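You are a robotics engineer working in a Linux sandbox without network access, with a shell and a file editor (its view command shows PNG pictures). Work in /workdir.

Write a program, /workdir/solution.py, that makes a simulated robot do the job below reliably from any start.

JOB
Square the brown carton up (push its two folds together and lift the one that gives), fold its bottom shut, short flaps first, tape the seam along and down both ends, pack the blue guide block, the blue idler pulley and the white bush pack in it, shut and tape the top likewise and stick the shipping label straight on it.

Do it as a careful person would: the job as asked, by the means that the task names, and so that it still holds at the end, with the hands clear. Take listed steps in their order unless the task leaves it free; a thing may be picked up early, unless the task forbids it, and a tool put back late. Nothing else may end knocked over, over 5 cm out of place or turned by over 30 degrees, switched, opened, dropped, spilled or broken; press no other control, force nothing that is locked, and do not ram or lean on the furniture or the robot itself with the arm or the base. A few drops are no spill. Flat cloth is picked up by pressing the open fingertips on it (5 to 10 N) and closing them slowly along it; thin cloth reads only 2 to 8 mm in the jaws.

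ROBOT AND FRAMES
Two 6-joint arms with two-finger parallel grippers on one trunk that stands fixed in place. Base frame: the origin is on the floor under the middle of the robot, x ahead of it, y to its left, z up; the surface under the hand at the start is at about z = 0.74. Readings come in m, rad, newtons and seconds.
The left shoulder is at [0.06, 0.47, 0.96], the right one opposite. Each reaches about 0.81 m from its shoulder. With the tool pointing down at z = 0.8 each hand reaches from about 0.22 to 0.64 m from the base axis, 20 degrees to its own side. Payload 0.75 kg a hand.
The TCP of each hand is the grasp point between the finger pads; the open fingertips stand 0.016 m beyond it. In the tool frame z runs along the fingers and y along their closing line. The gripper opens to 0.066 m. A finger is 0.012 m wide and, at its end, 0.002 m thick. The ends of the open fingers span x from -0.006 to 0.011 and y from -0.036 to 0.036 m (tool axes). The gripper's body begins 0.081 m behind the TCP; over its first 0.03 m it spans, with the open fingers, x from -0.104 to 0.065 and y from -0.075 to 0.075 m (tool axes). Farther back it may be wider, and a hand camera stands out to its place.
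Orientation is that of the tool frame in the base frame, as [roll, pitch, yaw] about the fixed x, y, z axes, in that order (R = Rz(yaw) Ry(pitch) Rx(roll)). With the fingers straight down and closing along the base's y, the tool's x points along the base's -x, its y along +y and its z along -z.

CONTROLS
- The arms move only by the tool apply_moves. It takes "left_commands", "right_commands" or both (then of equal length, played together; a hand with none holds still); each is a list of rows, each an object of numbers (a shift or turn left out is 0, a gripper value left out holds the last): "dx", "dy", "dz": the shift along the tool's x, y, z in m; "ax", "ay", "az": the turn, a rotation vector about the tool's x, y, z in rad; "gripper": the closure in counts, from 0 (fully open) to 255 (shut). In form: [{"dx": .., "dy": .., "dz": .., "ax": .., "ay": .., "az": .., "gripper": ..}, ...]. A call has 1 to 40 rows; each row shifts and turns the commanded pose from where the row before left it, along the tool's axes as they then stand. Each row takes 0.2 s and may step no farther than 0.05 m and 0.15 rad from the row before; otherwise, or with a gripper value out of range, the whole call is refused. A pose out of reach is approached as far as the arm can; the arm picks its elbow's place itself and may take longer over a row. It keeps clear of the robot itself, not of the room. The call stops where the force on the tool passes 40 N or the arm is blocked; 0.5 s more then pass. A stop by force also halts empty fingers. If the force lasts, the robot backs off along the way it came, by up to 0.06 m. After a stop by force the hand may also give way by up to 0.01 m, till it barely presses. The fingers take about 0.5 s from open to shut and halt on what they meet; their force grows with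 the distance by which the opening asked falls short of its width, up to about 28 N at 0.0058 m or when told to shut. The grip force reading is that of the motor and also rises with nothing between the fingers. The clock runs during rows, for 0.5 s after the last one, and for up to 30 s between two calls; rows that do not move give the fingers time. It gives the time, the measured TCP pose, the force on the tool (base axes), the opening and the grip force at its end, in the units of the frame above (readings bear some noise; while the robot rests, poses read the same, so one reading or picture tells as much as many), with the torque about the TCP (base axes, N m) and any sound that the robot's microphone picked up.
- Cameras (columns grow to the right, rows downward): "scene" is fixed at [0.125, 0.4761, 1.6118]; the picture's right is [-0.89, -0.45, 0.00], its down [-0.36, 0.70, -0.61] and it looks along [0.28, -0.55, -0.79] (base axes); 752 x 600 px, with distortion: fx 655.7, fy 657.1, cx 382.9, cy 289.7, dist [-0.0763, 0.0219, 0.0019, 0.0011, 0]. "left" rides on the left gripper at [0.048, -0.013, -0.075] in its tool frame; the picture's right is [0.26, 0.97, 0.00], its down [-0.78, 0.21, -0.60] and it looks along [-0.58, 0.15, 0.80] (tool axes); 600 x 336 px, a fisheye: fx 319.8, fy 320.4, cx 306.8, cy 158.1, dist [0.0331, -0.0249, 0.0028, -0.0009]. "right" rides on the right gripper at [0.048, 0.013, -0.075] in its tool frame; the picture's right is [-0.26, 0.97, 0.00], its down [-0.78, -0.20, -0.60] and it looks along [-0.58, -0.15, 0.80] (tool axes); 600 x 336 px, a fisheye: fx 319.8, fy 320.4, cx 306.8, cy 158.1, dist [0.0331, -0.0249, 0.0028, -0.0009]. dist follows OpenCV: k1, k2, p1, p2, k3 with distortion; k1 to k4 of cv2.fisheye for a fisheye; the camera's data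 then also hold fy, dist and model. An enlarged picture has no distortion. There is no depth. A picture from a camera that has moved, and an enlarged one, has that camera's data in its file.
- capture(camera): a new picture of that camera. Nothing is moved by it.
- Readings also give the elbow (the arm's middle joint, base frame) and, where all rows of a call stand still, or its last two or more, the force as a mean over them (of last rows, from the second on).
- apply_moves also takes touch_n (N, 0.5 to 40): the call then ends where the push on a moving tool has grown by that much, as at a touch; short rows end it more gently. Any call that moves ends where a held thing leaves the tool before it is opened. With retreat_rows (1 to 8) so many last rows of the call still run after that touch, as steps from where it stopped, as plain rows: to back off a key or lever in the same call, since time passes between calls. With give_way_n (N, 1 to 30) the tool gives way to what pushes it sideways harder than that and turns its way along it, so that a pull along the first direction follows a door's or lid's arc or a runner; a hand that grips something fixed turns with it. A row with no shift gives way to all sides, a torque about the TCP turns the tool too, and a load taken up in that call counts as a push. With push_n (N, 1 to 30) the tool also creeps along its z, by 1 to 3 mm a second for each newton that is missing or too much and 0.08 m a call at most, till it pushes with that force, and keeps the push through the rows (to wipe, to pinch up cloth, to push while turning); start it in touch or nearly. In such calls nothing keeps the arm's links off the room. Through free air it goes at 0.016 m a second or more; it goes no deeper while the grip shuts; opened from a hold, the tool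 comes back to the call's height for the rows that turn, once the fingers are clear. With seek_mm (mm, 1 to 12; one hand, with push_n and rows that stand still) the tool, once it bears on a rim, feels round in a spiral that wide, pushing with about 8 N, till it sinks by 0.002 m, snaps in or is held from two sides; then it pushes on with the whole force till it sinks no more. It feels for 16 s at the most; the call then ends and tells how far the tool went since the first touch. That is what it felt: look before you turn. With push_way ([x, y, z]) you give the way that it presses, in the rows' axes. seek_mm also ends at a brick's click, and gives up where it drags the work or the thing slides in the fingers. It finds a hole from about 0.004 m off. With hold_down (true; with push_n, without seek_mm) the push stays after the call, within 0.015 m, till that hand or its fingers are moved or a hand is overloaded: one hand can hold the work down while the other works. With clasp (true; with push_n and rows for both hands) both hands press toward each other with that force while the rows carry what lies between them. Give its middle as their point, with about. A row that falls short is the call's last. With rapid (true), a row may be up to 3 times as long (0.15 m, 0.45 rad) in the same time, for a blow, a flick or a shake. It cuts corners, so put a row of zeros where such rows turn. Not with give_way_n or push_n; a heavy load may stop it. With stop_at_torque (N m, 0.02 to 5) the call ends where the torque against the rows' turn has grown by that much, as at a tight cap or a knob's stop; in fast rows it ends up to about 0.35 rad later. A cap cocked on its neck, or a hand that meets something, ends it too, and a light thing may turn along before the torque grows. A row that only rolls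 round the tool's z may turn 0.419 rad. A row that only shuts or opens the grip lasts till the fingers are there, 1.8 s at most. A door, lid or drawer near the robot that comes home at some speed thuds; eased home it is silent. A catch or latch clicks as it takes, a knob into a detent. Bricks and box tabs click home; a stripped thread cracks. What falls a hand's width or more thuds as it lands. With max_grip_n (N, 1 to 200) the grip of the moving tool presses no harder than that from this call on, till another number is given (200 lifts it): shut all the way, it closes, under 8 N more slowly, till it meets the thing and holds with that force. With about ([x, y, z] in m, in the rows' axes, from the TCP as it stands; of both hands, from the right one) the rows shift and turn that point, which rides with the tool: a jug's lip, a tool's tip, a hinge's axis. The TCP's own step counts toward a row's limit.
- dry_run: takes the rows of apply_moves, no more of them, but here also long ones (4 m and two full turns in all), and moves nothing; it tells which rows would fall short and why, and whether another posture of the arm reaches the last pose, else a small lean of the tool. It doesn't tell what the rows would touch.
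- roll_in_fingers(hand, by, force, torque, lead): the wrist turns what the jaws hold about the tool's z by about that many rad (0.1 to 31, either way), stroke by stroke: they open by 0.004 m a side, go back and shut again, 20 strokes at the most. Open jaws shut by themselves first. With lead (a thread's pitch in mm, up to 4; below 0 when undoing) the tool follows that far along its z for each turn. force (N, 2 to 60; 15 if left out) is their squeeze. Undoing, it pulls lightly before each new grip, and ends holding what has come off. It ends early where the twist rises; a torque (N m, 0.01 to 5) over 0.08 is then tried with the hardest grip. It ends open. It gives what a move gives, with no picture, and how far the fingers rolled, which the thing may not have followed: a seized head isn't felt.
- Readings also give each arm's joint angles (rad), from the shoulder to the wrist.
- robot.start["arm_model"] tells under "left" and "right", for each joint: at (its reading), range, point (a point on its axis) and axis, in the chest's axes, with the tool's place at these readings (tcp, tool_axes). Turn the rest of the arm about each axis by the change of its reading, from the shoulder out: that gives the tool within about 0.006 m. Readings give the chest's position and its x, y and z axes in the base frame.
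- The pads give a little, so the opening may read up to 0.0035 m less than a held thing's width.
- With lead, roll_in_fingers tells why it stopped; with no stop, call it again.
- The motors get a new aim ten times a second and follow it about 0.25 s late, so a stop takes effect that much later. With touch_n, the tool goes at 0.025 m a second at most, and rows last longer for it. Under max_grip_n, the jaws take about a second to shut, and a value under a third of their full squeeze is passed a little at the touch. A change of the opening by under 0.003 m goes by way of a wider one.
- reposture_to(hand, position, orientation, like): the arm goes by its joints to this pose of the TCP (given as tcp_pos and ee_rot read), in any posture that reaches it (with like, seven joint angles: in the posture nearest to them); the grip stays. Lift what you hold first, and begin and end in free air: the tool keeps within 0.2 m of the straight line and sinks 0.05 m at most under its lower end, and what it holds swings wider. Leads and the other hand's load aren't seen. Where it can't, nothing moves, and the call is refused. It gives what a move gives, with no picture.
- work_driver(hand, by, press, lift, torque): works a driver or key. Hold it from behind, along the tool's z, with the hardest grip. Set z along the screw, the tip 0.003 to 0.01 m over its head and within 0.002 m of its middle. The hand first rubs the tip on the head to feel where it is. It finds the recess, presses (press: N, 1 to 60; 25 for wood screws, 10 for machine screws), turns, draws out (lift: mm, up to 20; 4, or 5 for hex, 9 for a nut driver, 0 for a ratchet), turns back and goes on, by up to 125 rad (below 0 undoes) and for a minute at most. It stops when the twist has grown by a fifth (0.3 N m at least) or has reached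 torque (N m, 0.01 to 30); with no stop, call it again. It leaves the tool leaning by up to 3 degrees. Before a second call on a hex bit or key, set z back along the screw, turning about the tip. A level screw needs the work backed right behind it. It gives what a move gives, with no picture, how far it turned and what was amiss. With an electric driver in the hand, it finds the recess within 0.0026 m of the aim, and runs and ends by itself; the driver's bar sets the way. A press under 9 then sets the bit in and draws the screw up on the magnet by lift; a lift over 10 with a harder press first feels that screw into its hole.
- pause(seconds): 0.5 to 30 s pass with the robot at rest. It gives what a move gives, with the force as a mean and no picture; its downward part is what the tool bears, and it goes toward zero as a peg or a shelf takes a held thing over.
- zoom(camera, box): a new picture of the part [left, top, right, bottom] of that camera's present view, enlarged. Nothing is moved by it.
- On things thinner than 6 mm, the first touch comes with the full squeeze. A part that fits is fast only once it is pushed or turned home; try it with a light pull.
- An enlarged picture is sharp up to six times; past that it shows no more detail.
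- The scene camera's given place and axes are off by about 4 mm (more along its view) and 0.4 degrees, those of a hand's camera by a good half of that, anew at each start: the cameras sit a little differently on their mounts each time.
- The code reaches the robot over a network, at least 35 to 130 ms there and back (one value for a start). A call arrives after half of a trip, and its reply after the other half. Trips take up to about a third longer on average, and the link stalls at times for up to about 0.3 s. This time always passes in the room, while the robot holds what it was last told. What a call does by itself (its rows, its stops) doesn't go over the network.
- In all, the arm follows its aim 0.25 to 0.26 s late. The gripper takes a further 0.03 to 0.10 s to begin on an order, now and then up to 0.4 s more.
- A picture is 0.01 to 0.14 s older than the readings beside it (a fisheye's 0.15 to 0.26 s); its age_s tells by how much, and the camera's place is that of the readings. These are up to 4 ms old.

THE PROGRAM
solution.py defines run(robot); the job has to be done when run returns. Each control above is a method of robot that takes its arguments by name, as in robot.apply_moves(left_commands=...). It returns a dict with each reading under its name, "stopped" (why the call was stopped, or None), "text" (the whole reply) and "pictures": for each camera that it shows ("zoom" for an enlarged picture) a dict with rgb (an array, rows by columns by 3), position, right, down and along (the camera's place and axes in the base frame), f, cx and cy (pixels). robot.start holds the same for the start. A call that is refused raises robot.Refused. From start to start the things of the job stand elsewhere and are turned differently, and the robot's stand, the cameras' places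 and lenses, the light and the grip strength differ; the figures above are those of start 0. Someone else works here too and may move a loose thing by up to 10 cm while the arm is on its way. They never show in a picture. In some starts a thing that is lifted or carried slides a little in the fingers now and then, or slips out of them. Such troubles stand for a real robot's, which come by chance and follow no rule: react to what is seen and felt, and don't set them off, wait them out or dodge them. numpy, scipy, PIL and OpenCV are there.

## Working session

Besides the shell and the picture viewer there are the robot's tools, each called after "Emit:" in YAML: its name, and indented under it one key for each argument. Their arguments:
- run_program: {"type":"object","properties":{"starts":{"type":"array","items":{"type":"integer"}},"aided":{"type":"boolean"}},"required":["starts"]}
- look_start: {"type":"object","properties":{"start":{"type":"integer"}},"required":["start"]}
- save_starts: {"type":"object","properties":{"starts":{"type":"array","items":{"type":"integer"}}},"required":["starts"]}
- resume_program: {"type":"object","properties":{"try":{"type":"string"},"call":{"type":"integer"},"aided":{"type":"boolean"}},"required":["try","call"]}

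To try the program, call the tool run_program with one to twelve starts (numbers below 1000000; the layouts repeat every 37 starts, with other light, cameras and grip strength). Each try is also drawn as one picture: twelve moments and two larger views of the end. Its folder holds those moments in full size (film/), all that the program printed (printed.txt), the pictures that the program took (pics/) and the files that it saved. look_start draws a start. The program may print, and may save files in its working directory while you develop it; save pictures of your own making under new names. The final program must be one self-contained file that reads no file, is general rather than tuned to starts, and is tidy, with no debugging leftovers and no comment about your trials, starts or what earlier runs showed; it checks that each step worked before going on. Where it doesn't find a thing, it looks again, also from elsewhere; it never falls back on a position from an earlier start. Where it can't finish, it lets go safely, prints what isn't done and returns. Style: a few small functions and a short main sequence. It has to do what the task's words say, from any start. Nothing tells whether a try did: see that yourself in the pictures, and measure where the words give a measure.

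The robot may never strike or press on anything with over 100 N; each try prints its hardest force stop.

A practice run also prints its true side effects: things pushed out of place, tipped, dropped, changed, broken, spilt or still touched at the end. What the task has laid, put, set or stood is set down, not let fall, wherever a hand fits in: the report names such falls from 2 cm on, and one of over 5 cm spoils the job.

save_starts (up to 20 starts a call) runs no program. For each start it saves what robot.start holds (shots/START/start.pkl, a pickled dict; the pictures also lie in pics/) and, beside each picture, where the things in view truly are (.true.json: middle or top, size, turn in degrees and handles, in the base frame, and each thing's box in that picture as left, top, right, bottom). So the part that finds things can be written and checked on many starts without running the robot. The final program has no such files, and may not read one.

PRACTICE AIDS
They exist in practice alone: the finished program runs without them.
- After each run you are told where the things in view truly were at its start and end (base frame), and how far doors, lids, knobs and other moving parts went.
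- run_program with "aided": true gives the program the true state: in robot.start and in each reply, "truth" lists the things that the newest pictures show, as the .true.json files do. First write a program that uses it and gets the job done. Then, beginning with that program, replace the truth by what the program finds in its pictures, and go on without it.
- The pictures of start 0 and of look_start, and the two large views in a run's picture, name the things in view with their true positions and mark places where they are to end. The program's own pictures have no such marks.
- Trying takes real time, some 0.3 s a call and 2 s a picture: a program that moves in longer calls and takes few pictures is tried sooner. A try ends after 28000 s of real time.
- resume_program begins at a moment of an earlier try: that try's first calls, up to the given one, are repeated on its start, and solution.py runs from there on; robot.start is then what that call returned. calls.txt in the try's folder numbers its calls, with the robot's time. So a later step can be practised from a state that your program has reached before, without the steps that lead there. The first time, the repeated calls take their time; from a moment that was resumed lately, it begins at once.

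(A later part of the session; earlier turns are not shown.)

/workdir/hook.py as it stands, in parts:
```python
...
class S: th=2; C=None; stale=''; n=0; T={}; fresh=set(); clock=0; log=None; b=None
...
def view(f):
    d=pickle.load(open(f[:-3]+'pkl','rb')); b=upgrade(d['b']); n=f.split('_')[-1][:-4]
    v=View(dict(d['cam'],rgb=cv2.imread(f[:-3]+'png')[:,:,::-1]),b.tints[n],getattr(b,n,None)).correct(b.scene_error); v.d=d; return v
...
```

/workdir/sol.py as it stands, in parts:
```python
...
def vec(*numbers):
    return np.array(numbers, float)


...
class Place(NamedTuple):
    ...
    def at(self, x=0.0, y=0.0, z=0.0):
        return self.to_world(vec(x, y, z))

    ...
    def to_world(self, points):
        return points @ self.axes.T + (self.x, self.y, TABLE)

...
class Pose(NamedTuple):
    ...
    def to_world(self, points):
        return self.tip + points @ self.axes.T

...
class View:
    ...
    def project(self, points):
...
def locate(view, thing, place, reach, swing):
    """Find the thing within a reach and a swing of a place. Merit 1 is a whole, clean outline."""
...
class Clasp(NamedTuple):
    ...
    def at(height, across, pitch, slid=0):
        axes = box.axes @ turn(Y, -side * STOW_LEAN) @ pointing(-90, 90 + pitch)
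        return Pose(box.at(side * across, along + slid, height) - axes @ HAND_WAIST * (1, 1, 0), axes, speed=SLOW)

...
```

```bash
cd /workdir; cat src/g_flaps.py src/h_tape.py src/i_pack.py src/j_label.py
```

```text
# ------------------------------------------------------------------ the flaps

BOTTOM_UP, UPRIGHT = WALL + FLAP + 0.001, WALL + CARD
FLAPS_UP, SHORT_IN, FAR_IN, LONG_IN, FLAPS_DOWN = (0, 0, 0), (90, 0, 0), (90, 52, 0), (90, 52, 52), (90, 90, 90)


def on_short_flap(arm, place, top, angle, force=0):
    """A shut hand on the short flap at its end of the carton, when that is folded in by an angle."""
    flap = place.axes @ turn(X, arm.side * angle)
    tip = place.at(0, arm.side * (HALF_LENGTH + 0.002), top - CARD) + flap @ (0, 0.005 * arm.side, 0.055)
    axes = pointing(place.yaw - 90 * arm.side, np.interp(angle, (90, 145), (62, 76)) - 4 * arm.side)
    return Pose(tip, axes, SHUT, flap @ (0, -arm.side * force, 0), speed=SLOW)


def on_long_flap(arm, place, top, angle, inwards=0, down=0, radius=None):
    """The left hand on the far long flap or the right hand on the near one, folded in by an angle."""
    flap = place.axes @ turn(Y, -arm.side * angle)
    tip = place.at(arm.side * HALF_WIDTH, 0, top) + flap @ (0.005 * arm.side, 0, radius or np.interp(angle, (40, 90), (0.068, 0.055)))
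    axes = arm.radial(place.at(), 49 - 5 * arm.side, -8 - 8 * arm.side)
    return Pose(tip, axes, SHUT, place.axes @ (-arm.side * inwards, 0, -down), speed=SLOW)


def fold_pair(bench, on_flap, place, top, stages, seconds):
    """Fold flaps in, hold them while the creases set and let them rise in three last stages; say whether they gave."""
    ways = {arm: within_reach(arm, [on_flap(arm, place, top, *stage) for stage in own]) for arm, own in zip(bench.arms, stages)}
    bench.perform({arm: [overhead(arm, way[0], 0.06), *way[:-5]] for arm, way in ways.items()}, TABLE + top + 0.11)
    gave = all(norm(arm.pose.tip - way[-6].tip) < 0.024 for arm, way in ways.items())
    if gave:
        bench.move({arm: way[-5:-3] for arm, way in ways.items()})
        bench.wait(seconds)
    ways = {arm: way[-3:] if gave else way[-6::-1] for arm, way in ways.items()}
    bench.move({arm: [*way, overhead(arm, way[-1], 0.08)] for arm, way in ways.items()})
    return gave


def fold_short(bench, place, top):
    stages = [[-20], [0], *([angle, 5] for angle in range(13, 144, 13)), [115], [90], [70]]
    return fold_pair(bench, on_short_flap, place, top, [stages, stages], 25)


def fold_long(bench, place, top, arm):
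    """The arm folds its flap while the other one backs the opposite wall up."""
    arc = [(0, 0, 0), (10, 6, 0), (25, 7.5, 2), (38, 7, 4), (51, 5.5, 6), (64, 3.5, 7), (77, 1.5, 8), (90, 0, 9)]
    folding = [[-20], [-15], *arc, [90], [70], [45]]
    beside = [[-20], (-70, 0, 0, 0.02), (0, 0, 0, -0.008)]
    backing = [*beside, *((0, inwards, 0, -0.008) for _, inwards, _ in arc[1:]), *beside[::-1]]
    return fold_pair(bench, on_long_flap, place, top, [folding, backing][::arm.side], 4)


def find_box(bench, top, *states):
    """Where the standing carton is, with its flaps in whichever of the states fits best."""
    bench.carton, place = bench.find([standing_box(top, *state) for state in states], 0.15, 30)
    return place


def placed(bench, goal, top, *states):
    """The carton's place, after it has been moved to the goal if it stood off it."""
    for _ in range(4):
        place = find_box(bench, top, *states)
        if place.is_near(goal, 0.022, 4.7):
            return place
        carry(bench, Clasp(place, top - 0.03), Clasp(goal, top - 0.03))
    raise Failed("the carton does not stay within reach")


def measured(bench, arm, place):
    """The open carton's place as seen from right above it, for work in which the hand barely fits in."""
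    view = bench.look_closely(arm, place.at(z=bench.carton.size[2]), 0.24)
    return (identify(view, [bench.carton], place, 0.02, 5) or (None, place))[1]


def close_flaps(bench, top):
    folds = (lambda: fold_short(bench, measured(bench, bench.right, placed(bench, STATION, top, FLAPS_UP, SHORT_IN)), top),
             lambda: fold_long(bench, placed(bench, STATION, top, SHORT_IN, FAR_IN), top, bench.left),
             lambda: fold_long(bench, placed(bench, STATION, top, FAR_IN, LONG_IN), top, bench.right))
    for fold in folds:
        if not any(fold() for _ in range(4)):
            raise Failed("the flaps jam")
# ------------------------------------------------------------------ taping

ROLLER_RADIUS, HANDLE_END = 0.013, vec(-0.18, -0.027, 0.029)
SHOWN = -0.135, 0.045, 95
TAPE_LEG = np.linspace(0.005, 0.045, 12)


def rolling(hold, place, top, along, up, slant, forwards=0, down=0):
    """The gun with its roller by the seam, slanted up from the seam's direction and pressed on."""
    axes = place.axes @ turn(X, slant) @ np.column_stack([-Y, Z, -X])
    return gun_pose(hold, place.at(0, along, top + up), axes, place.axes @ (0, forwards, -down))


def tape_ways(hold, place, top):
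    """For the right end, the top and the left end: the gun's way there, its way along, and which way it presses."""
    edge, lift = HALF_LENGTH + CARD, ROLLER_RADIUS
    end = edge + lift
    faces = (([(-end - 0.03, 0.02, 148), (-end - 0.02, -0.042, 148), (-end, -0.042, 148, 8)],
              [(-end, 0.008, 150, 8), (-end, 0.03, 145, 4)], Y),
             ([(-0.1, 0.03, 115), (-0.1, lift, 98, 0, 11)], [(-0.04, lift, 88, 0, 11)], -Z),
             ([], [(edge, lift, 80, 0, 11)], -Z),
             ([(end + 0.004, lift, 60), (end + 0.002, -0.01, 38), (end - 0.006, -0.014, 33, -8)],
              [(end - 0.006, -0.068, 33, -8), (end + 0.02, -0.065, 35), (end + 0.07, -0.05, 60), (end + 0.1, 0, 80)], -Y))
    return [([rolling(hold, place, top, *stage) for stage in there], [rolling(hold, place, top, *stage) for stage in along],
             place.axes @ way) for there, along, way in faces]


def pressing_top(arm, place, top, x, y, swing, gap, force):
    """Waypoints that bring the fingertips down on the shut carton."""
    down = Pose(place.at(x, y, top + 0.006), arm.radial(place.at(), 48 + min(swing, 0) / 3, swing), gap, -force * Z, speed=SLOW)
    return within_reach(arm, [down.slack(0.09 * Z), down.slack(0.05 * Z), down.but(0.02 * Z), down])


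def seen_hold(bench, place, top):
    """How the gun lies in the right hand, from where the left camera sees its roller over the seam; or None."""
    def taped(across, low, high):
        patch = cuboid(across, [SHOWN[0]], top + SHOWN[1] + np.arange(low, high, 0.002))
        return view.sample("tape", place.to_world(shifts[:, None] + patch)).mean(axis=1)

    view = bench.look(bench.left)
    shifts = cuboid(np.arange(-0.05, 0.05, 0.001), [0], np.arange(-0.03, 0.03, 0.002))
    band, flank = np.arange(-0.022, 0.023, 0.002), np.arange(0.025, 0.032, 0.002)
    merit = taped(band, -0.01, 0.02) - taped([*flank, *-flank], -0.01, 0.02) - taped(band, -0.022, -0.013)
    if merit.max() < 0.4:
        return None
    across, _, up = shifts[merit.argmax()] - (bench.right.pose.tip - bench.right.aim.tip) @ place.axes
    droop = rotation(-Y * across / (ROLLER - HANDLE_END)[0])
    return Pose(HANDLE_END + droop @ (GUN_HOLD.tip - HANDLE_END) + up * X, droop @ GUN_HOLD.axes)


def roll_tape(bench, faces, aside):
    """Roll the gun over the faces unless it snags or is lost; the left hand steps aside for it half way."""
    left, right = bench.arms

    def follows(way):
        return bench.move({right: way}) and has_gun(right) and (right.aim.tip - right.pose.tip) @ faces[0][2] < 0.03

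    for there, along, push in faces:
        if there:
            right.trim = ZERO
            if not follows(there):
                return
        else:
            bench.move({left: aside})
        bench.bear(right, push)
        if not follows(along):
            return


def run_tape(bench, place, top):
    left, right = bench.arms
    beside, shown = rolling(GUN_HOLD, place, top, -0.19, 0.07, 90), rolling(GUN_HOLD, place, top, *SHOWN)
    astride = pressing_top(left, place, top, 0, 0.07, 15, OPEN, 13)
    aside = pressing_top(left, place, top, 0.065, 0.02, -25, SHUT, 13)
    take_gun(bench)
    bench.travel({left: astride + aside}, TABLE + top + 0.11)
    bench.move({left: astride})
    bench.travel({right: sum((there + along for there, along, _ in tape_ways(GUN_HOLD, place, top)), [beside, shown])}, TABLE)
    bench.move({right: [shown]})
    hold = has_gun(right) and seen_hold(bench, place, top)
    if hold:
        roll_tape(bench, tape_ways(hold, place, top), [astride[1], astride[1].but(gap=SHUT), *aside[1:]])
    above = rolling(GUN_HOLD, place, top, np.clip(place.to_local(right.aim.tip)[1], -0.18, 0.18), 0.07, 90)
    bench.move({right: [above]})
    bench.move({left: [overhead(left, left.aim, 0.09)]})
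    bench.stand_clear([left], WHOLE_TABLE)
    bench.move({right: [beside.but(speed=0.12)]})


def view_of_end(bench, arm, place, height):
    """A view of the carton's end wall on the arm's side, at this height."""
    target = place.at(0, arm.side * HALF_LENGTH, height)
    for out, up, across, roll in itertools.product((0.14, 0.1), (0.15, 0.2, 0.26), (0, -0.06, -0.12, 0.06), (0, 40, -40, 90, -90)):
        pose = eye_pose(arm, target + place.axes @ (across, arm.side * out, up), target, roll)
        if pose.tip[2] > bench.headroom - 0.01 and arm.reaches(pose):
            bench.travel({arm: [pose]}, HIGH)
            view = bench.look(arm)
            bench.stand_clear([arm], WHOLE_TABLE)
            return view
    raise Failed("the end of the carton cannot be looked at")


def shows_tape(view, place, alongs, heights):
    """Whether the middle of a face is warmer in colour, or more glossy, than the card to both sides of it."""
    def excess(tone):
        values = view.sample(tone, place.to_world(cuboid((-0.012, 0.012, -0.05, 0.05), alongs, heights))).reshape(2, 2, -1)
        return values[0].max(axis=0) - values[1].max(axis=0)

    return np.mean((excess("warm") > 0.08) | (excess("light") > 0.15)) > 0.7


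def is_taped(bench, arm, place, top):
    """Whether tape runs along the arm's half of the seam and down that end."""
    view, end = view_of_end(bench, arm, place, top - 0.03), arm.side * (HALF_LENGTH + CARD)
    return shows_tape(view, place, np.linspace(end / 3, end, 16), [top]) and shows_tape(view, place, [end], top - TAPE_LEG)


def tape_seam(bench, top):
    place = placed(bench, STATION, top, LONG_IN)
    for _ in range(6):
        run_tape(bench, place, top)
        put_gun(bench, GUN_PARK)
        place = placed(bench, STATION, top, LONG_IN, FLAPS_DOWN)
        if bench.carton.size[2] < top + CARD and all(is_taped(bench, arm, place, top) for arm in bench.arms):
            return
    raise Failed("the tape does not stick")
# ------------------------------------------------------------------ packing

PACKING = Place(0.37, 0, 20)
STOW_LEAN, HAND_WAIST = 20, vec(-0.02, 0, -0.107)
BERTHS = {BLOCK.name: (1, -0.01, 0, -0.006), PULLEY.name: (-1, -0.018, -15, 0), PACK.name: (-1, 0.014, 5, -0.03)}


def packing_place(bench):
    return PACKING.clear_of(bench.places[LABEL.name].to_world(FEEDER), bench.carton.corners, 0.03, (-0.042, 0.008))


def turn_over(bench):
    """Roll the carton onto its taped side, which the tape on its end then shows."""
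    for _ in range(3):
        carry(bench, Clasp(find_box(bench, BOTTOM_UP, FLAPS_DOWN), 0.12, 40, 20), Clasp(packing_place(bench), 0.069, -140, -40))
        place = find_box(bench, UPRIGHT, FLAPS_UP)
        view = view_of_end(bench, bench.left, place, 0.08)
        if shows_tape(view, place, [HALF_LENGTH + CARD], 0.015 + TAPE_LEG / 2):
            return
        if not shows_tape(view, place, [HALF_LENGTH + CARD], BOTTOM_UP - TAPE_LEG):
            break
    raise Failed("the carton cannot be turned over")


def stowing(thing, box):
    """The way to the thing's berth, out of the flaps' swing. The hand is so wide that it enters one side at a time."""
    def at(height, across, pitch, slid=0):
        axes = box.axes @ turn(Y, -side * STOW_LEAN) @ pointing(-90, 90 + pitch)
        return Pose(box.at(side * across, along + slid, height) - axes @ HAND_WAIST * (1, 1, 0), axes, speed=SLOW)

    (side, along, last_pitch, slide), (length, width, _) = BERTHS[thing.name], thing.size
    floor = 2 * CARD + GRIP_HEIGHT + (width * sin(STOW_LEAN) + length * abs(sin(last_pitch)) / 2) / 2
    return [at(0.24, 0, -16, 0.025), at(0.22, 0, -16, 0.02), at(0.17, 0, -12, 0.01), at(0.145, 0.007, -10), at(0.118, 0.007, -8),
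            at(0.095, -0.006, -6), at(0.06, -0.004, last_pitch), at(floor, 0, last_pitch), at(floor, 0, last_pitch, slide)]


def stow(bench, box):
    """Set the load of the left hand down in the carton; say whether it got there."""
    arm, thing = bench.left, bench.load[0]
    way = stowing(thing, box)
    bench.travel({arm: way}, way[0].tip[2])
    if not holds(bench):
        return False
    bench.move({arm: way[:2]})
    bench.settle(arm)
    bench.move({arm: way[2:]})
    arrived = holds(bench) and arm.pose.tip[2] < way[-1].tip[2] + 0.011
    if arrived:
        bench.move({arm: [way[-1].but(gap=thing.size[1] + 0.011)] * 3})
        bench.load = None
    bench.move({arm: [pose for pose in way[-3::-1] if pose.tip[2] > arm.pose.tip[2]] or way[:1]})
    return arrived


def lies_inside(bench, thing, box):
    """Whether the thing shows in the carton, apart from those that were packed before it."""
    view, solids = bench.look_closely(bench.left, box.at(), 0.36), []
    for good in GOODS:
        sighting = identify(view, [shape._replace(proof=0.35) for shape in SHAPES[good.name]], box, 0.1, 90)
        inside = sighting and (np.abs(box.to_local(sighting[1].at())[:2]) < (HALF_WIDTH, HALF_LENGTH)).all()
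        if good is thing:
            return inside and clearance(sighting[1].at(z=0.01)[None], solids) > 0.005
        if inside:
            solids.append(sighting[1].to_world(sighting[0].corners))


def pack(bench, thing):
    for _ in range(7):
        box = measured(bench, bench.left, placed(bench, packing_place(bench), UPRIGHT, FLAPS_UP))
        pick(bench, thing)
        shape, grip = bench.load
        stowed = not shape.roll and not grip.tip[0] and grip.axes[2, 2] < -0.99 and stow(bench, box)
        if holds(bench):
            set_aside(bench)
        elif stowed or lies_inside(bench, thing, box):
            bench.places[thing.name] = box
            return
    raise Failed(f"the {thing.name} does not go into the carton")


def pack_goods(bench):
    for thing in GOODS:
        pack(bench, thing)
# ------------------------------------------------------------------ the label

LABEL_PINCH, LABEL_OFFSET = -0.047, 0.039
STUCK_LABEL = LABEL._replace(solids=[LABEL.corners + (UPRIGHT - LABEL_HEIGHT) * Z])
PEELING = ((0.1, 0.05, 20, 0.03), (0.015, 0.035, 20, 0.03), (0.003, 0, 20, 0.03), *[(0.003, 0, 20, SHUT)] * 3,
           (0.023, 0.005, 20, SHUT), (0.063, 0.01, 20, SHUT), (0.11, 0.01, 20, SHUT))
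LAYING = ((0.13, -0.012, 20, SHUT), (0.08, -0.012, 20, SHUT), (0.05, -0.012, 20, SHUT), (0.03, -0.005, 22, SHUT),
          (0.009, 0, 27, SHUT), (0.013, 0, 27, 0.012), (0.013, 0.04, 27, 0.012), (0.12, 0.06, 27, 0.012))


def pinching(place, level, stages, swing, roll):
    """The left hand with one finger over and one under the near end of a label that lies at the place and level."""
    return [Pose(place.at(LABEL_PINCH - back, -swing / 2200, level + up),
                 place.axes @ turn(Y, dip + swing ** 2 / 200) @ pointing(swing, 0, roll),
                 gap, speed=CREEP if up < 0.07 else SLOW) for up, back, dip, gap in stages]


def label_ways(arm, feeder, target):
    """The ways that peel the label off its feeder and lay it on the target, in one and the same grip."""
    for grip in itertools.product((0, -15, -30, -40, -45, -50, -55), (90, -90)):
        ways = pinching(feeder, LABEL_HEIGHT, PEELING, *grip), pinching(target, UPRIGHT, LAYING, *grip)
        if all(arm.reaches(*way) for way in ways):
            return ways
    raise Failed("the label is out of reach")


def dabbing(arm, box, stops):
    ways = [pressing_top(arm, box, UPRIGHT, LABEL_OFFSET, along, 0, SHUT, 10) for along in stops]
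    dabs = [pose for *_, down in ways for pose in (down.slack(0.02 * Z), down, down, down, down.slack(0.02 * Z))]
    return [ways[0][0], *dabs, ways[-1][0]]


def find_label(bench):
    _, place = bench.find([LABEL], 0.25, 60)
    closer = identify(bench.look_closely(bench.left, place.at(z=LABEL_HEIGHT), 0.22), [LABEL], place, 0.12, 30)
    return closer[1] if closer else place


def follow_closely(bench, arm, way, steps):
    bench.travel({arm: way}, TABLE + 0.23)
    bench.move({arm: way[:2]})
    bench.settle(arm)
    bench.move({arm: way[2:steps]})


def press_label(bench, box, leaving):
    """The right hand presses the free end down and holds it while the left one slides out; then it presses the rest."""
    left, right = bench.arms
    first = dabbing(right, box, (-0.044, -0.022, -0.003))
    bench.perform({right: first[:-2]}, HIGH)
    bench.move({left: leaving})
    bench.move({right: first[-2:] + dabbing(right, box, (0.012, 0.028, 0.046))})


def stick_label(bench):
    arm = bench.left
    for _ in range(4):
        box, feeder = placed(bench, STATION, UPRIGHT, FLAPS_DOWN), find_label(bench)
        target = box.shifted(LABEL_OFFSET, 0)._replace(yaw=box.yaw - 90)
        peeling, laying = label_ways(arm, feeder, target)
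        follow_closely(bench, arm, peeling, len(peeling))
        follow_closely(bench, arm, laying, 5)
        press_label(bench, box, laying[5:])
        bench.stand_clear(bench.arms, WHOLE_TABLE)
        sighting = identify(bench.look_closely(bench.right, box.at(z=UPRIGHT), 0.25), [STUCK_LABEL], target, 0.08, 30)
        if sighting:
            if not sighting[1].is_near(target, 0.03, 8):
                raise Failed("the label is not straight")
            return
    raise Failed("the label does not come off its feeder")
```

```bash
cd /workdir; cat hook.py build.py sub.py lg.sh sq.sh extra.py; cat tmp/tp2.py tmp/ov.py
```

```text
import sys,os,pickle,time,traceback,shutil
import sol
from sol import *
np.set_printoptions(precision=3,suppress=True,linewidth=220)
OPT={}
class S: th=2; C=None; stale=''; n=0; T={}; fresh=set(); clock=0; log=None; b=None
def log(*a): print(*a,file=S.log,flush=True)
def say(*a): print(*a); log(*a)
def mm(v): return ','.join('%.0f'%(1000*x) for x in v)
def who():
    f=sys._getframe(2); o=[]
    while f and len(o)<2:
        if f.f_code.co_name not in ('call','send','play','move','travel','perform','look','run','<lambda>','call_','play_','move_','<module>','_run_code','_run_module_as_main','_run_module_code','run_path'): o.append(f.f_code.co_name)
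        f=f.f_back
    return '<'.join(o)
def tplaces(T):
    o={}
    for th,k,dy,off in ((BLOCK,'blue guide block',90,0),(PULLEY,'blue idler pulley',0,0),(PACK,'white bush pack',0,0),(LABEL,'shipping label',90,0),(FLAT,'brown carton',90,(0,-.085)),(GUN,'red tape gun',0,0)):
        if k not in T: continue
        t=T[k]; p=Place(*t['centre'][:2],t['yaw']+dy)
        if off: p=Place(*p.at(*off)[:2],p.yaw)
        if th is GUN: p=Place(*Place(*t['handles'][0][:2],p.yaw).at(.124,.027)[:2],p.yaw)
        o[th.name]=p
    return o
def cpose(T,fresh=None):
    """true middle of the walls, axes (bottom->top, toward left wall, front->back) and wall angle"""
    fresh=fresh or S.fresh or set(T); th=S.th
    for n,f in (('left wall',0),('right wall',0),('back wall',180)):
        if n in fresh: th=S.th=abs(f-T[n]['now'])
    u=vec(0,-cos(th),sin(th)); n=vec(0,sin(th),cos(th))*.00175; A=[];B=[]
    for w,c,h in (('front',-.085*u-.00175*Z,.0505),('back',.085*u+.00175*Z,.0505),('left',.12*Y+n,.047),('right',-.12*Y-n,.047)):
        for k,key,p in (('brown carton' if w=='front' else w+' wall','centre',c),(w+' top flap','pivot',c+h*X),(w+' bottom flap','pivot',c-h*X)):
            if k in fresh: A.append(p); B.append(T[k][key])
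    A=np.array(A);B=np.array(B)
    if len(A)>2 and np.linalg.svd(A-A.mean(0))[1][1]>.01:
        R=Rotation.align_vectors(B-B.mean(0),A-A.mean(0))[0].as_matrix(); S.C=(B.mean(0)-R@A.mean(0),R); S.stale=''
    else: S.stale='?'
    return S.C
def truth():
    T=S.T; o=''
    if T and cpose(T):
        c,R=S.C; o+=f"C{S.stale} {mm(c)} y{wrap(bearing(R[:,1])-90):.0f} up{np.degrees(np.arctan2(R[2,0],R[2,2])):.0f} p{np.degrees(np.arcsin(R[2,1])):.0f} w{S.th:.0f}"
    for n in sorted(S.fresh):
        if abs(T[n].get('now',0))>=1 and 'wall' not in n: o+=' %s%d'%(''.join(w[0] for w in n.split()[:2]),T[n]['now'])
    return o
_call,_play,_locate=Rig.call,Rig.play,sol.locate
def call_(s,control,**k):
    if control=='reposture_to': log('    FLIP',k['hand'],who())
    r=_call(s,control,**k); S.n+=1; S.clock=r.get('clock',S.clock)
    if 'truth' in r:
        S.fresh={t['name'].replace('brown carton ','') for t in r['truth']}
        for t in r['truth']: S.T[t['name'].replace('brown carton ','')]=t
    known=('left_','right_','chest','clock','truth','pictures','text','stopped','left joints allow','right joints allow','taken','stops so')
    ex={a:b for a,b in r.items() if not a.startswith(known) and 'times;' not in a}
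    if ex or r['stopped']: (log if list(ex)==['heard'] and not r['stopped'] else say)('  ! call',S.n,who(),r['stopped'] or '',ex)
    if control=='apply_moves' and 'scene' in r.get('pictures',{}): cv2.imwrite(f'my/m{S.n:03d}.jpg',r['pictures']['scene']['rgb'][:,:,::-1])
    if control=='capture':
        c=k['camera']; p=r['pictures'][c]; cv2.imwrite(f'my/{S.n:03d}_{c}.png',p['rgb'][:,:,::-1])
        pickle.dump({'cam':{k:v for k,v in p.items() if k!='rgb'},'T':S.T,'fresh':S.fresh,'b':s,'who':who()},open(f'my/{S.n:03d}_{c}.pkl','wb')); log(f'[{S.n}] pic {c}',who())
    return r
def play_(s,orders):
    ok=_play(s,orders); o=f'[{S.n}] {S.clock:.0f}s {who()}'
    for a in s.arms:
        if a in orders or a.aim.push.any(): o+=f' | {a.name[0]} {mm(a.pose.tip)} e {mm(a.pose.tip-a.aim.tip)} f {mm(a.force/1000)} o{a.gap*1000:.0f}'
    g=S.T.get('red tape gun')
    if 'red tape gun' in S.fresh and 60<g['tilt']<120 and cpose(S.T):
        c,R=S.C; P=Place(c[0],c[1],wrap(bearing(R[:,1])-90,180)); h=P.to_local(vec(*g['handles'][0])); d=P.to_local(vec(*g['centre']))-h
        sl=np.degrees(np.arctan2(-d[2],-d[1]))+10.2; r=h+turn(X,sl)@vec(0,-.234,-.034); r[0]=h[0]+2.4*d[0]
        n=P.axes.T@s.right.pose.axes@GUN_GRIP.axes.T@X
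        o+=f" ROLLER {mm(r-Z*(c[2]-TABLE+.0525))} sl{sl:.0f} hand{np.degrees(np.arctan2(-n[2],-n[1])):.0f} F {mm(P.axes.T@s.right.force/1000)} t{g['tilt']}"
    else:
      for a in s.arms:
        for k in ('red tape gun','blue guide block','blue idler pulley','white bush pack','shipping label'):
            if k in S.fresh and a.gap<.06 and norm(a.pose.tip-S.T[k]['centre'])<.1: o+=f" <{k.split()[-1]} "+' '.join(mm((x-a.pose.tip)@a.pose.axes) for x in [S.T[k]['centre']]+S.T[k].get('handles',[]))+f" t{S.T[k]['tilt']}>"
    log(o,'||',truth()); return ok
def locate_(view,thing,place,reach,swing):
    p,m=_locate(view,thing,place,reach,swing); t=tplaces(S.T).get(thing.name)
    if 'carton' in thing.name and S.T and cpose(S.T):
        c,R=S.C; t=Place(c[0],c[1],bearing(R[:,1])-90)
        if thing.corners[:,0].max()>.13: t=Place(*t.at(0,-.085*(1-cos(S.th)))[:2],t.yaw)
    if 'fit_errors' not in who(): m>.28 and log(f'    see {thing.name}{thing.corners[:,2].max()*1000:.0f}/{thing.roll} {mm(p[:2])} y{p.yaw:.1f} m{m:.2f}',f'ERR {mm(vec(*p[:2])-t[:2])} y{wrap(p.yaw-t.yaw,180):.1f}' if t else '')
    return p,m
_fit=sol.fit_errors
def fit_(b,views,place):
    r=_fit(b,views,place); p=b.places['carton']; S.fit=' '.join(str(int(100*edge_rays(v,p,.005)[0].mean())) for v in views); log('    FIT',len(views),r,S.fit,[mm(a.joint_error) for a in b.arms],[mm(a.camera_error) for a in b.arms],mm(b.scene_error)); return r
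sol.fit_errors=fit_
Rig.__getstate__=lambda s:{k:v for k,v in s.__dict__.items() if k!='robot'}
_move=Rig.move
def move_(s,plan):
    if not any(w in who() for w in OPT.get('fine','-').split(',')): return _move(s,plan)
    for i in range(max(map(len,plan.values()))):
        ok=_move(s,{a:[p[min(i,len(p)-1)]] for a,p in plan.items()})
        if 'snap' in OPT:
            for c in OPT['snap'].split(','): peek(s,s.places['carton'].at(.03,.02,.11) if c=='zbox' else getattr(s,c[1:]).pose.to_world(.03*Z)) if c[0]=='z' else s.call('capture',camera=c)
        if not ok: break
    return ok
def peek(b,point,half=70):
    if not hasattr(S,'v'): S.v=b.look()
    r,c=S.v.project(point); r,c=int(np.clip(r,half,599-half)),int(np.clip(c,half,751-half))
    p=b.call('zoom',camera='scene',box=[c-half,r-half,c+half,r+half])['pictures']['zoom']
    cv2.imwrite(f'my/{S.n:03d}_zoom.png',cv2.resize(p['rgb'][:,:,::-1],(400,400),interpolation=cv2.INTER_AREA))
def run(robot):
    Rig.move=move_
    Rig.call,Rig.play,sol.locate=call_,play_,locate_
    os.makedirs('my',exist_ok=True); os.makedirs('state',exist_ok=True); S.log=open('log.txt','w'); shutil.copy('/workdir/sol.py','sol.txt')
    steps=getattr(sol,'STEPS',[]); first=0
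    if 'resume' in OPT:
        c=[pickle.load(open(f,'rb')) for f in OPT['resume']]
        b,S.n,S.T=min(c,key=lambda x:sum(norm(a.read_tcp-robot.start[a.name+'_tcp_pos']) for a in x[0].arms)); b.robot=robot; first=int(OPT.get('as',OPT['step'])); b.__dict__.setdefault('load',None); b.__dict__.setdefault('carton',standing_box(BOTTOM_UP,*LONG_IN) if first>4 else FLAT); upgrade(b)
    else:
        b=Bench(robot)
        for t in robot.start.get('truth',[]): S.T[t['name'].replace('brown carton ','')]=t
    S.b=b
    def keep(i):
        if i!=first: b.wait(.5)
        pickle.dump((b,S.n,S.T),open(f'state/{i}@{S.n}.pkl','wb'))
    try:
        for i in range(first,int(OPT.get('stop',len(steps)))+1):
            keep(i)
            if i==int(OPT.get('stop',len(steps))): break
            log('=====',i,steps[i][0]); steps[i][1](b)
        if 'x' in OPT:
            import extra; getattr(extra,OPT['x'])(b)
        say(f'DONE {S.clock:.0f}s call {S.n}',truth())
    except Failed as e: say(f'FAILED step {i} call {S.n} {S.clock:.0f}s:',e,truth()); log(traceback.format_exc())
    except Exception: say(traceback.format_exc()[-900:])
def upgrade(b):
    for a in b.arms:
        if len(a.camera_error)==3: a.camera_error=np.r_[a.camera_error@np.array([[.26*a.side,.97,0],[-.78,.21*a.side,-.6],[-.58,.15*a.side,.8]]).T,0,0,0]
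    return b
def view(f):
    d=pickle.load(open(f[:-3]+'pkl','rb')); b=upgrade(d['b']); n=f.split('_')[-1][:-4]
    v=View(dict(d['cam'],rgb=cv2.imread(f[:-3]+'png')[:,:,::-1]),b.tints[n],getattr(b,n,None)).correct(b.scene_error); v.d=d; return v
_ot=Arm.legs_to
def ot_(a,poses,over):
    try: return _ot(a,poses,over)
    except Failed:
        for p in poses: log('   ',mm(p.tip),'STAND' if p.meets_stand() else '',*['%.2f %s'%(a.margin(q),q.round(1)) for q in a.postures(p)])
        raise
Arm.legs_to=ot_
"""build.py final | lib | [run_dir step] [stop=step] [x=func]: writes sol.py and solution.py (x: function of extra.py run at the end)"""
import sys,glob
src='\n\n'.join(open(f).read() for f in sorted(glob.glob('/workdir/src/*.py')))
open('/workdir/sol.py','w').write(src)
a=[x for x in sys.argv[1:] if '=' not in x]; o=dict(x.split('=') for x in sys.argv[1:] if '=' in x)
if a==['lib']: sys.exit()
if a!=['final']:
    if a:
        o['step']=a[-1]; o['resume']=[]
        for d in a[:-1]:
            for f in sorted(glob.glob(f'/workdir/runs/{d}/state/{a[-1]}@*.pkl') or glob.glob(f'/workdir/runs/{d}_*/state/{a[-1]}@*.pkl')):
                o['resume'].append(f); print('try',f.split('/')[-3],'call',int(f.split('@')[1][:-4]))
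    src=f"import sys; sys.path.insert(0,'/workdir')\nimport hook\nhook.OPT={o!r}\nrun=hook.run\n"
open('/workdir/solution.py','w').write(src)
def sub(f,a,b,n=1):
    import glob
    f=glob.glob(f'/workdir/src/{f}*.py')[0] if len(f)==1 else f
    s=open(f).read(); assert a in s,(f,a); open(f,'w').write(s.replace(a,b) if n==0 else s.replace(a,b,n))
def cut(f,a,z,b):
    import glob
    f=glob.glob(f'/workdir/src/{f}*.py')[0] if len(f)==1 else f
    s=open(f).read(); i=s.index(a); j=s.index(z,i+1) if z else len(s); open(f,'w').write(s[:i]+b+s[j:])
#!/bin/bash
# lg.sh run [from-call] [lines]
f=$(ls -d /workdir/runs/$1* | head -1)/log.txt
awk -v n=${2:-0} '/^\[/{k=substr($1,2)+0} k>=n' $f | grep -v ' pic \|stand_clear' | sed '/^Traceback/,$d' | sed -E 's/s [a-z_<>]+ \|/ |/; s/ \|\| / /' | cut -c1-260 | head -${3:-60}
#!/bin/bash
# sq.sh run [from]: who-sequence of the log
awk -v n=${2:-0} '/^\[/{k=substr($1,2)+0} k>=n' /workdir/runs/$1/log.txt | grep -v "stand_clear\| pic \|FLIP\|see \|look_closely" | sed '/^Traceback/,$d' | awk '/^=====/{printf "\n%s: ",$2;next} /^\[/{split($3,a,"<"); if(a[1]!=p) printf "%s%s ",a[1],$1; p=a[1]; next} /heard|stopped/{printf "!%s ", ($0~/left the tool/?"SLIP":$0~/stopped/?"STOP":$0~/thud/?"thud":"")}' | fold -w 4000 | head -${3:-20}
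from hook import *
def ends(b,top=BOTTOM_UP):
    p=b.places['carton']
    for a in b.arms:
        t=p.at(0,a.side*.12,top-.04)
        for d,h,x,r in itertools.product((.14,.1),(.12,.16,.2),(0,-.06,-.12,.06),(0,40,-40,90,-90)):
            pose=eye_pose(a,t+p.axes@(x,a.side*d,h),t,r)
            if a.reaches(pose) and pose.tip[2]>TABLE+top+.02: break
        log('eye',d,h,x,r); b.travel({a:[pose]},HIGH); b.look(a); b.stand_clear([a],WHOLE_TABLE)

def drops(b):
    import hook
    p=b.places['carton']; a=b.right
    for share in eval(hook.OPT.get('shares','1,.6,.8,.4')):
        take_gun(b)
        goal=rolling(GUN_HOLD,p,BOTTOM_UP,-.19,.07,90); q=a.posture_for(sum((t+l for t,l,_ in tape_ways(GUN_HOLD,p,BOTTOM_UP)),[goal]))
        b.travel({a:[a.forward(a.aim_joints+share*(q-a.aim_joints)).but(gap=SHUT)]},TABLE)
        b.move({a:[a.aim.but(gap=.034)]*4}); b.move({a:[a.aim.but(gap=OPEN)]*4}); b.look(); g=S.T['red tape gun']; say('DROPPED',share,g['centre'],g['yaw'],g['tilt'])
        put_gun(b,GUN_PARK)
import sys; sys.path.insert(0,'/workdir')
from hook import *
import glob
for r in sys.argv[1:]:
  k=0
  for f in sorted(glob.glob(f'runs/{r}/my/*.pkl')):
    d=pickle.load(open(f,'rb'))
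    if 'is_taped' not in d['who']: continue
    v=view(f); b=d['b']; place=b.places['carton']; top=BOTTOM_UP if b.carton.size[2]>.18 else UPRIGHT; arm=v.arm; end=arm.side*(HALF_LENGTH+CARD)
    l,w,y=tones(v.picture); v.maps['w']=w; v.maps['y']=y; k+=1
    if k>2: break
    for al,h in ((np.linspace(0,end,8),[top]),([end],top-np.arange(.01,.08,.01))):
        g=lambda m,a: v.sample(m,place.to_world(cuboid(a,al,h))).reshape(len(a),-1)
        print(f[5:], 'w',(g('w',(-.012,0,.012)).max(0)-g('w',(-.05,.05)).max(0)).round(2),'card',g('w',(-.05,.05)).mean().round(2),b.tints[arm.name][0].round(2))
"""ov.py pkl... : overlay the carton model at the place found next"""
import sys; sys.path.insert(0,'/workdir')
from hook import *
S.log=sys.stdout
def draw(im,v,thing,p,col,k,o):
    for s in thing.solids:
        r,c=v.project(p.to_world(s)); cv2.polylines(im,[cv2.convexHull(((np.c_[c,r]-o+.5)*k).astype('i4'))],True,col,1)
if __name__=='__main__':
  ims=[]
  for f in sys.argv[2:]:
    v=view(f); b=v.d['b']; th=eval(sys.argv[1]); p,m=locate(v,th,b.places['carton'],.15,30); c,R=cpose(v.d['T'],v.d['fresh']); t=Place(c[0],c[1],wrap(bearing(R[:,1])-90,180))
    r,c=v.project(p.at(z=.13)); o=np.clip(vec(c,r)-120,0,None).astype(int); cr=lambda a:cv2.resize(a[o[1]:o[1]+240,o[0]:o[0]+240],None,fx=2.5,fy=2.5)
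    im=cr(v.picture['rgb'][:,:,::-1]); draw(im,v,th,p,(0,0,255),2.5,o); draw(im,v,th,t,(0,255,0),2.5,o)
    ims.append(np.hstack([im,cr(np.dstack([(v.maps['card']*127+127).astype('u1')]*3))])); print(p,t,m)
  cv2.imwrite('tmp/a.png',np.vstack(ims))
```

```bash
cd /workdir; ./sq.sh 095_start3 | cut -c1-3000 | tail -30; ls runs/095_start3/my | tail -60 | tr '\n' ' '
```

```text
0: 
1: 
2: hover_and_look[67] pick[70] settle[72] pick[75] set_aside[77] hover_and_look[89] pick[92] settle[94] pick[97] set_aside[99] 
3: slide_flat[114] bear[116] slide_flat[118] bear[126] slide_flat[128] bear[136] slide_flat[138] raise_fold[144] bend_beyond_square[150] bear[151] bend_beyond_square[152] 
4: carry[165] held[168] carry[171] 
5: fold_pair[181] 
6: take_gun[209] run_tape[212] ! follows[219] bear[220] ! follows[221] ! bear[223] ! follows[224] roll_tape[225] bear[226] ! follows[227] ! bear[229] ! follows[230] run_tape[231] lay_gun[236] take_gun[248] run_tape[251] ! follows[258] bear[259] ! follows[260] bear[262] ! follows[263] roll_tape[264] bear[265] ! follows[266] ! bear[268] ! follows[269] run_tape[270] lay_gun[275] take_gun[287] run_tape[290] ! follows[297] bear[298] ! follows[299] bear[301] ! follows[302] roll_tape[303] bear[304] ! follows[305] ! bear[307] ! follows[308] run_tape[309] lay_gun[314] take_gun[326] run_tape[329] follows[336] bear[337] ! follows[338] ! bear[340] ! follows[341] roll_tape[342] bear[343] ! follows[344] ! bear[346] ! follows[347] run_tape[348] lay_gun[353] take_gun[365] run_tape[368] follows[375] ! bear[376] ! follows[377] ! bear[379] ! follows[380] roll_tape[381] bear[382] ! follows[383] ! bear[385] ! follows[386] run_tape[387] lay_gun[392] carry[401] held[402] carry[405] take_gun[412] run_tape[415] follows[422] ! bear[423] ! follows[424] ! bear[426] ! follows[427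] roll_tape[428] bear[429] ! follows[430] ! bear[432] ! follows[433] run_tape[434] lay_gun[439] 
177_scene.pkl 177_scene.png 180_right.pkl 180_right.png 188_scene.pkl 188_scene.png 196_scene.pkl 196_scene.png 205_scene.pkl 205_scene.png 208_right.pkl 208_right.png 218_left.pkl 218_left.png 241_right.pkl 241_right.png 244_scene.pkl 244_scene.png 247_right.pkl 247_right.png 257_left.pkl 257_left.png 280_right.pkl 280_right.png 283_scene.pkl 283_scene.png 286_right.pkl 286_right.png 296_left.pkl 296_left.png 319_right.pkl 319_right.png 322_scene.pkl 322_scene.png 325_right.pkl 325_right.png 335_left.pkl 335_left.png 358_right.pkl 358_right.png 361_scene.pkl 361_scene.png 364_right.pkl 364_right.png 374_left.pkl 374_left.png 397_right.pkl 397_right.png 400_scene.pkl 400_scene.png 408_scene.pkl 408_scene.png 411_right.pkl 411_right.png 421_left.pkl 421_left.png 444_right.pkl 444_right.png 447_scene.pkl 447_scene.png 
```

```bash
cd /workdir; grep "see carton" runs/095_start3/log.txt | tail -22; echo; grep "see carton" runs/095_start6/log.txt | tail -18; echo; grep -A30 "===== 5" runs/095_start22/log.txt | cut -c1-200 | grep -v stand_clear | head -30; python3 tmp/ov.py "standing_box(BOTTOM_UP,*FLAPS_DOWN)" runs/095_start3/my/244_scene.pkl runs/095_start3/my/205_scene.pkl
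```

```text
    see carton272/0 387,-166 y37.0 m0.70 
    see carton272/0 387,-167 y36.5 m0.57 
    see carton272/0 389,-162 y39.0 m0.48 
    see carton272/0 387,-166 y37.5 m0.72 
    see carton272/0 387,-169 y37.0 m0.54 
    see carton272/0 391,-160 y39.0 m0.70 
    see carton239/0 391,-160 y38.5 m0.66 
    see carton239/0 391,-162 y40.0 m0.79 
    see carton239/0 391,-164 y41.0 m0.82 
    see carton187/0 391,-162 y40.5 m0.81 
    see carton239/0 393,-169 y39.5 m0.82 
    see carton187/0 391,-164 y38.5 m0.82 
    see carton239/0 395,-173 y39.5 m0.82 
    see carton187/0 393,-171 y38.5 m0.81 
    see carton239/0 397,-177 y39.5 m0.82 
    see carton187/0 395,-175 y38.5 m0.81 
    see carton239/0 399,-183 y38.0 m0.81 
    see carton187/0 397,-179 y40.0 m0.81 
    see carton239/0 393,-162 y38.5 m0.82 
    see carton187/0 391,-160 y38.5 m0.81 
    see carton239/0 397,-168 y38.5 m0.81 
    see carton187/0 393,-166 y37.5 m0.80 

    see carton157/0 401,-163 y38.5 m0.56 
    see carton157/0 400,-162 y37.5 m0.71 
    see carton157/0 400,-164 y37.5 m0.72 
    see carton105/0 400,-162 y38.0 m0.77 
    see carton157/0 404,-172 y37.5 m0.72 
    see carton105/0 403,-170 y37.5 m0.76 
    see carton157/0 407,-179 y37.5 m0.72 
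    see carton105/0 407,-177 y37.0 m0.76 
    see carton157/0 393,-162 y36.5 m0.72 
    see carton105/0 391,-158 y37.0 m0.77 
    see carton157/0 395,-168 y36.0 m0.71 
    see carton105/0 394,-166 y36.5 m0.75 
    see carton157/0 398,-175 y37.5 m0.72 
    see carton105/0 398,-173 y37.5 m0.76 
    see carton157/0 402,-184 y37.0 m0.72 
    see carton105/0 400,-181 y36.0 m0.76 
    see carton157/0 391,-160 y37.5 m0.72 
    see carton105/0 391,-158 y37.5 m0.76 

===== 5 fold the bottom shut
    FLIP left reposture<<genexpr>
[197] pic scene views_of<find
[198] 378s look_closely<views_of | r 348,-153,1209 e 1,1,0 f -3,-2,-4 o66 || 
[200] pic right look_closely<views_of
[201] 383s look_closely<views_of | r 267,-127,1021 e 3,-0,0 f 2,1,6 o66 || 
[203] pic right look_closely<views_of
[204] 387s look_closely<views_of | r 259,-329,1022 e 1,-0,1 f 3,1,0 o66 || 
[206] pic right look_closely<views_of
[207] 392s look_closely<views_of | r 565,-86,1022 e 4,1,-3 f -0,1,1 o66 || 
[209] pic right look_closely<views_of
[211] 403s look_closely<views_of | l 265,125,1026 e 1,-1,4 f -3,4,-2 o66 || 
[213] pic left look_closely<views_of
[215] 412s look_closely<views_of | r 570,-306,1024 e 2,-2,-0 f -5,-0,-0 o66 || 
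[217] pic right look_closely<views_of
    see carton272/0 442,-219 y6.5 m0.31 
    422,-44,1027  0.22 [-0.6  0.9  0.7 -1.2  1.5  0.4] 0.22 [-0.6  0.9  0.7  1.9 -1.5 -2.7]
    425,-68,912  0.11 [-0.7  1.1  0.7 -1.3  1.4  0.6] 0.11 [-0.7  1.1  0.7  1.9 -1.4 -2.6]
    428,-93,897 
    428,-93,897 
    428,-93,909 
    412,-87,909  0.18 [-0.7  1.   0.8 -1.3  1.2  0.6] 0.18 [-0.7  1.   0.8  1.8 -1.2 -2.5]
    396,-82,909  0.31 [-0.7  0.9  1.1 -1.4  1.1  0.7] 0.31 [-0.7  0.9  1.1  1.8 -1.1 -2.4]Traceback (most recent call last):
  File "/workdir/tmp/ov.py", line 11, in <module>
    v=view(f); b=v.d['b']; th=eval(sys.argv[1]); p,m=locate(v,th,b.places['carton'],.15,30); c,R=cpose(v.d['T'],v.d['fresh']); t=Place(c[0],c[1],wrap(bearing(R[:,1])-90,180))
                                                                                             ^^^
TypeError: cannot unpack non-iterable NoneType object
```

View /workdir/tmp/a.png

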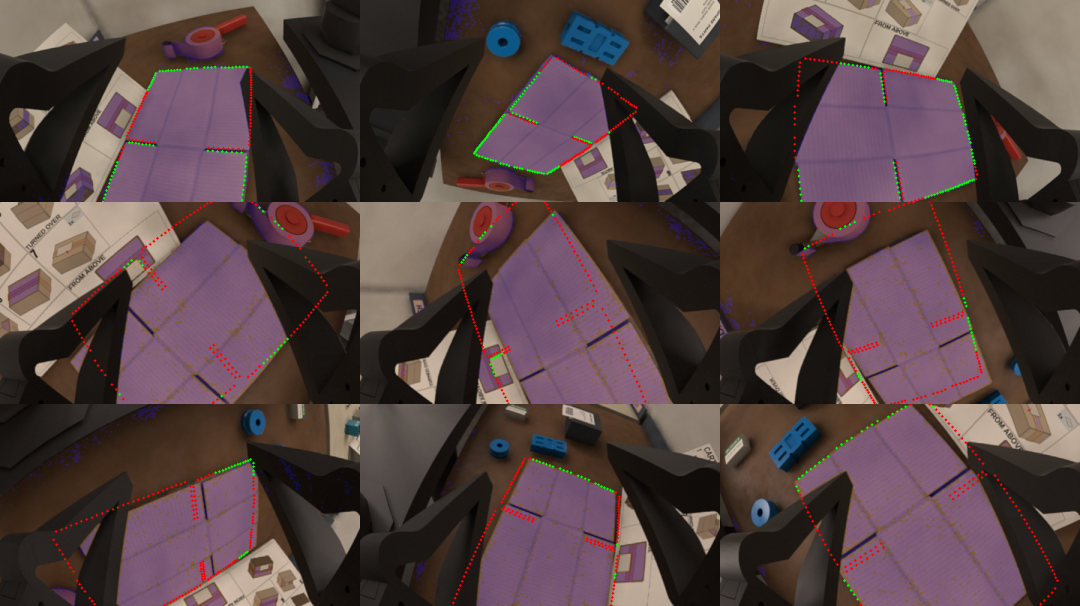

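```bash
cd /workdir; cat > tmp/ov.py <<'E'
"""ov.py pkl... : overlay the carton model at the place found next"""
import sys; sys.path.insert(0,'/workdir')
from hook import *
S.log=sys.stdout
def draw(im,v,thing,p,col,k,o):
    for s in thing.solids:
        r,c=v.project(p.to_world(s)); cv2.polylines(im,[cv2.convexHull(((np.c_[c,r]-o+.5)*k).astype('i4'))],True,col,1)
if __name__=='__main__':
  ims=[]
  for f in sys.argv[2:]:
    v=view(f); b=v.d['b']; th=eval(sys.argv[1]); p,m=locate(v,th,b.places[th.name],.15,30)
    r,c=v.project(b.places[th.name].at(z=.13)); o=np.clip(vec(c,r)-120,0,(500,96) if v.arm else (500,360)).astype(int); cr=lambda a:cv2.resize(a[o[1]:o[1]+240,o[0]:o[0]+240],(480,480))
    im=cr(v.picture['rgb'][:,:,::-1]); draw(im,v,th,p,(0,0,255),2,o)
    ims.append(np.hstack([im,cr(np.dstack([(v.maps[th.colour].clip(-1,1)*127+127).astype('u1')]*3))])); print(p,m)
  cv2.imwrite('tmp/a.png',np.vstack(ims))
E
python3 tmp/ov.py "standing_box(BOTTOM_UP,*FLAPS_UP)" runs/095_start22/my/197_scene.pkl runs/095_start22/my/200_right.pkl; python3 tmp/tp2.py 095_start6 | head -0; grep -l is_taped runs/095_start6/my/*.pkl
```

```text
Place(x=np.float64(0.3893283547629719), y=np.float64(-0.16), yaw=np.float64(40.0)) 0.27591354572393734
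Place(x=np.float64(0.3850669196394124), y=np.float64(-0.15806691963941244), yaw=np.float64(36.5)) 0.24101258656129101
runs/095_start6/my/240_left.pkl
runs/095_start6/my/244_right.pkl
runs/095_start6/my/486_left.pkl
runs/095_start6/my/527_left.pkl
runs/095_start6/my/576_left.pkl
runs/095_start6/my/617_left.pkl
runs/095_start6/my/658_left.pkl
runs/095_start6/my/707_left.pklException ignored on flushing sys.stdout:
BrokenPipeError: [Errno 32] Broken pipe
```

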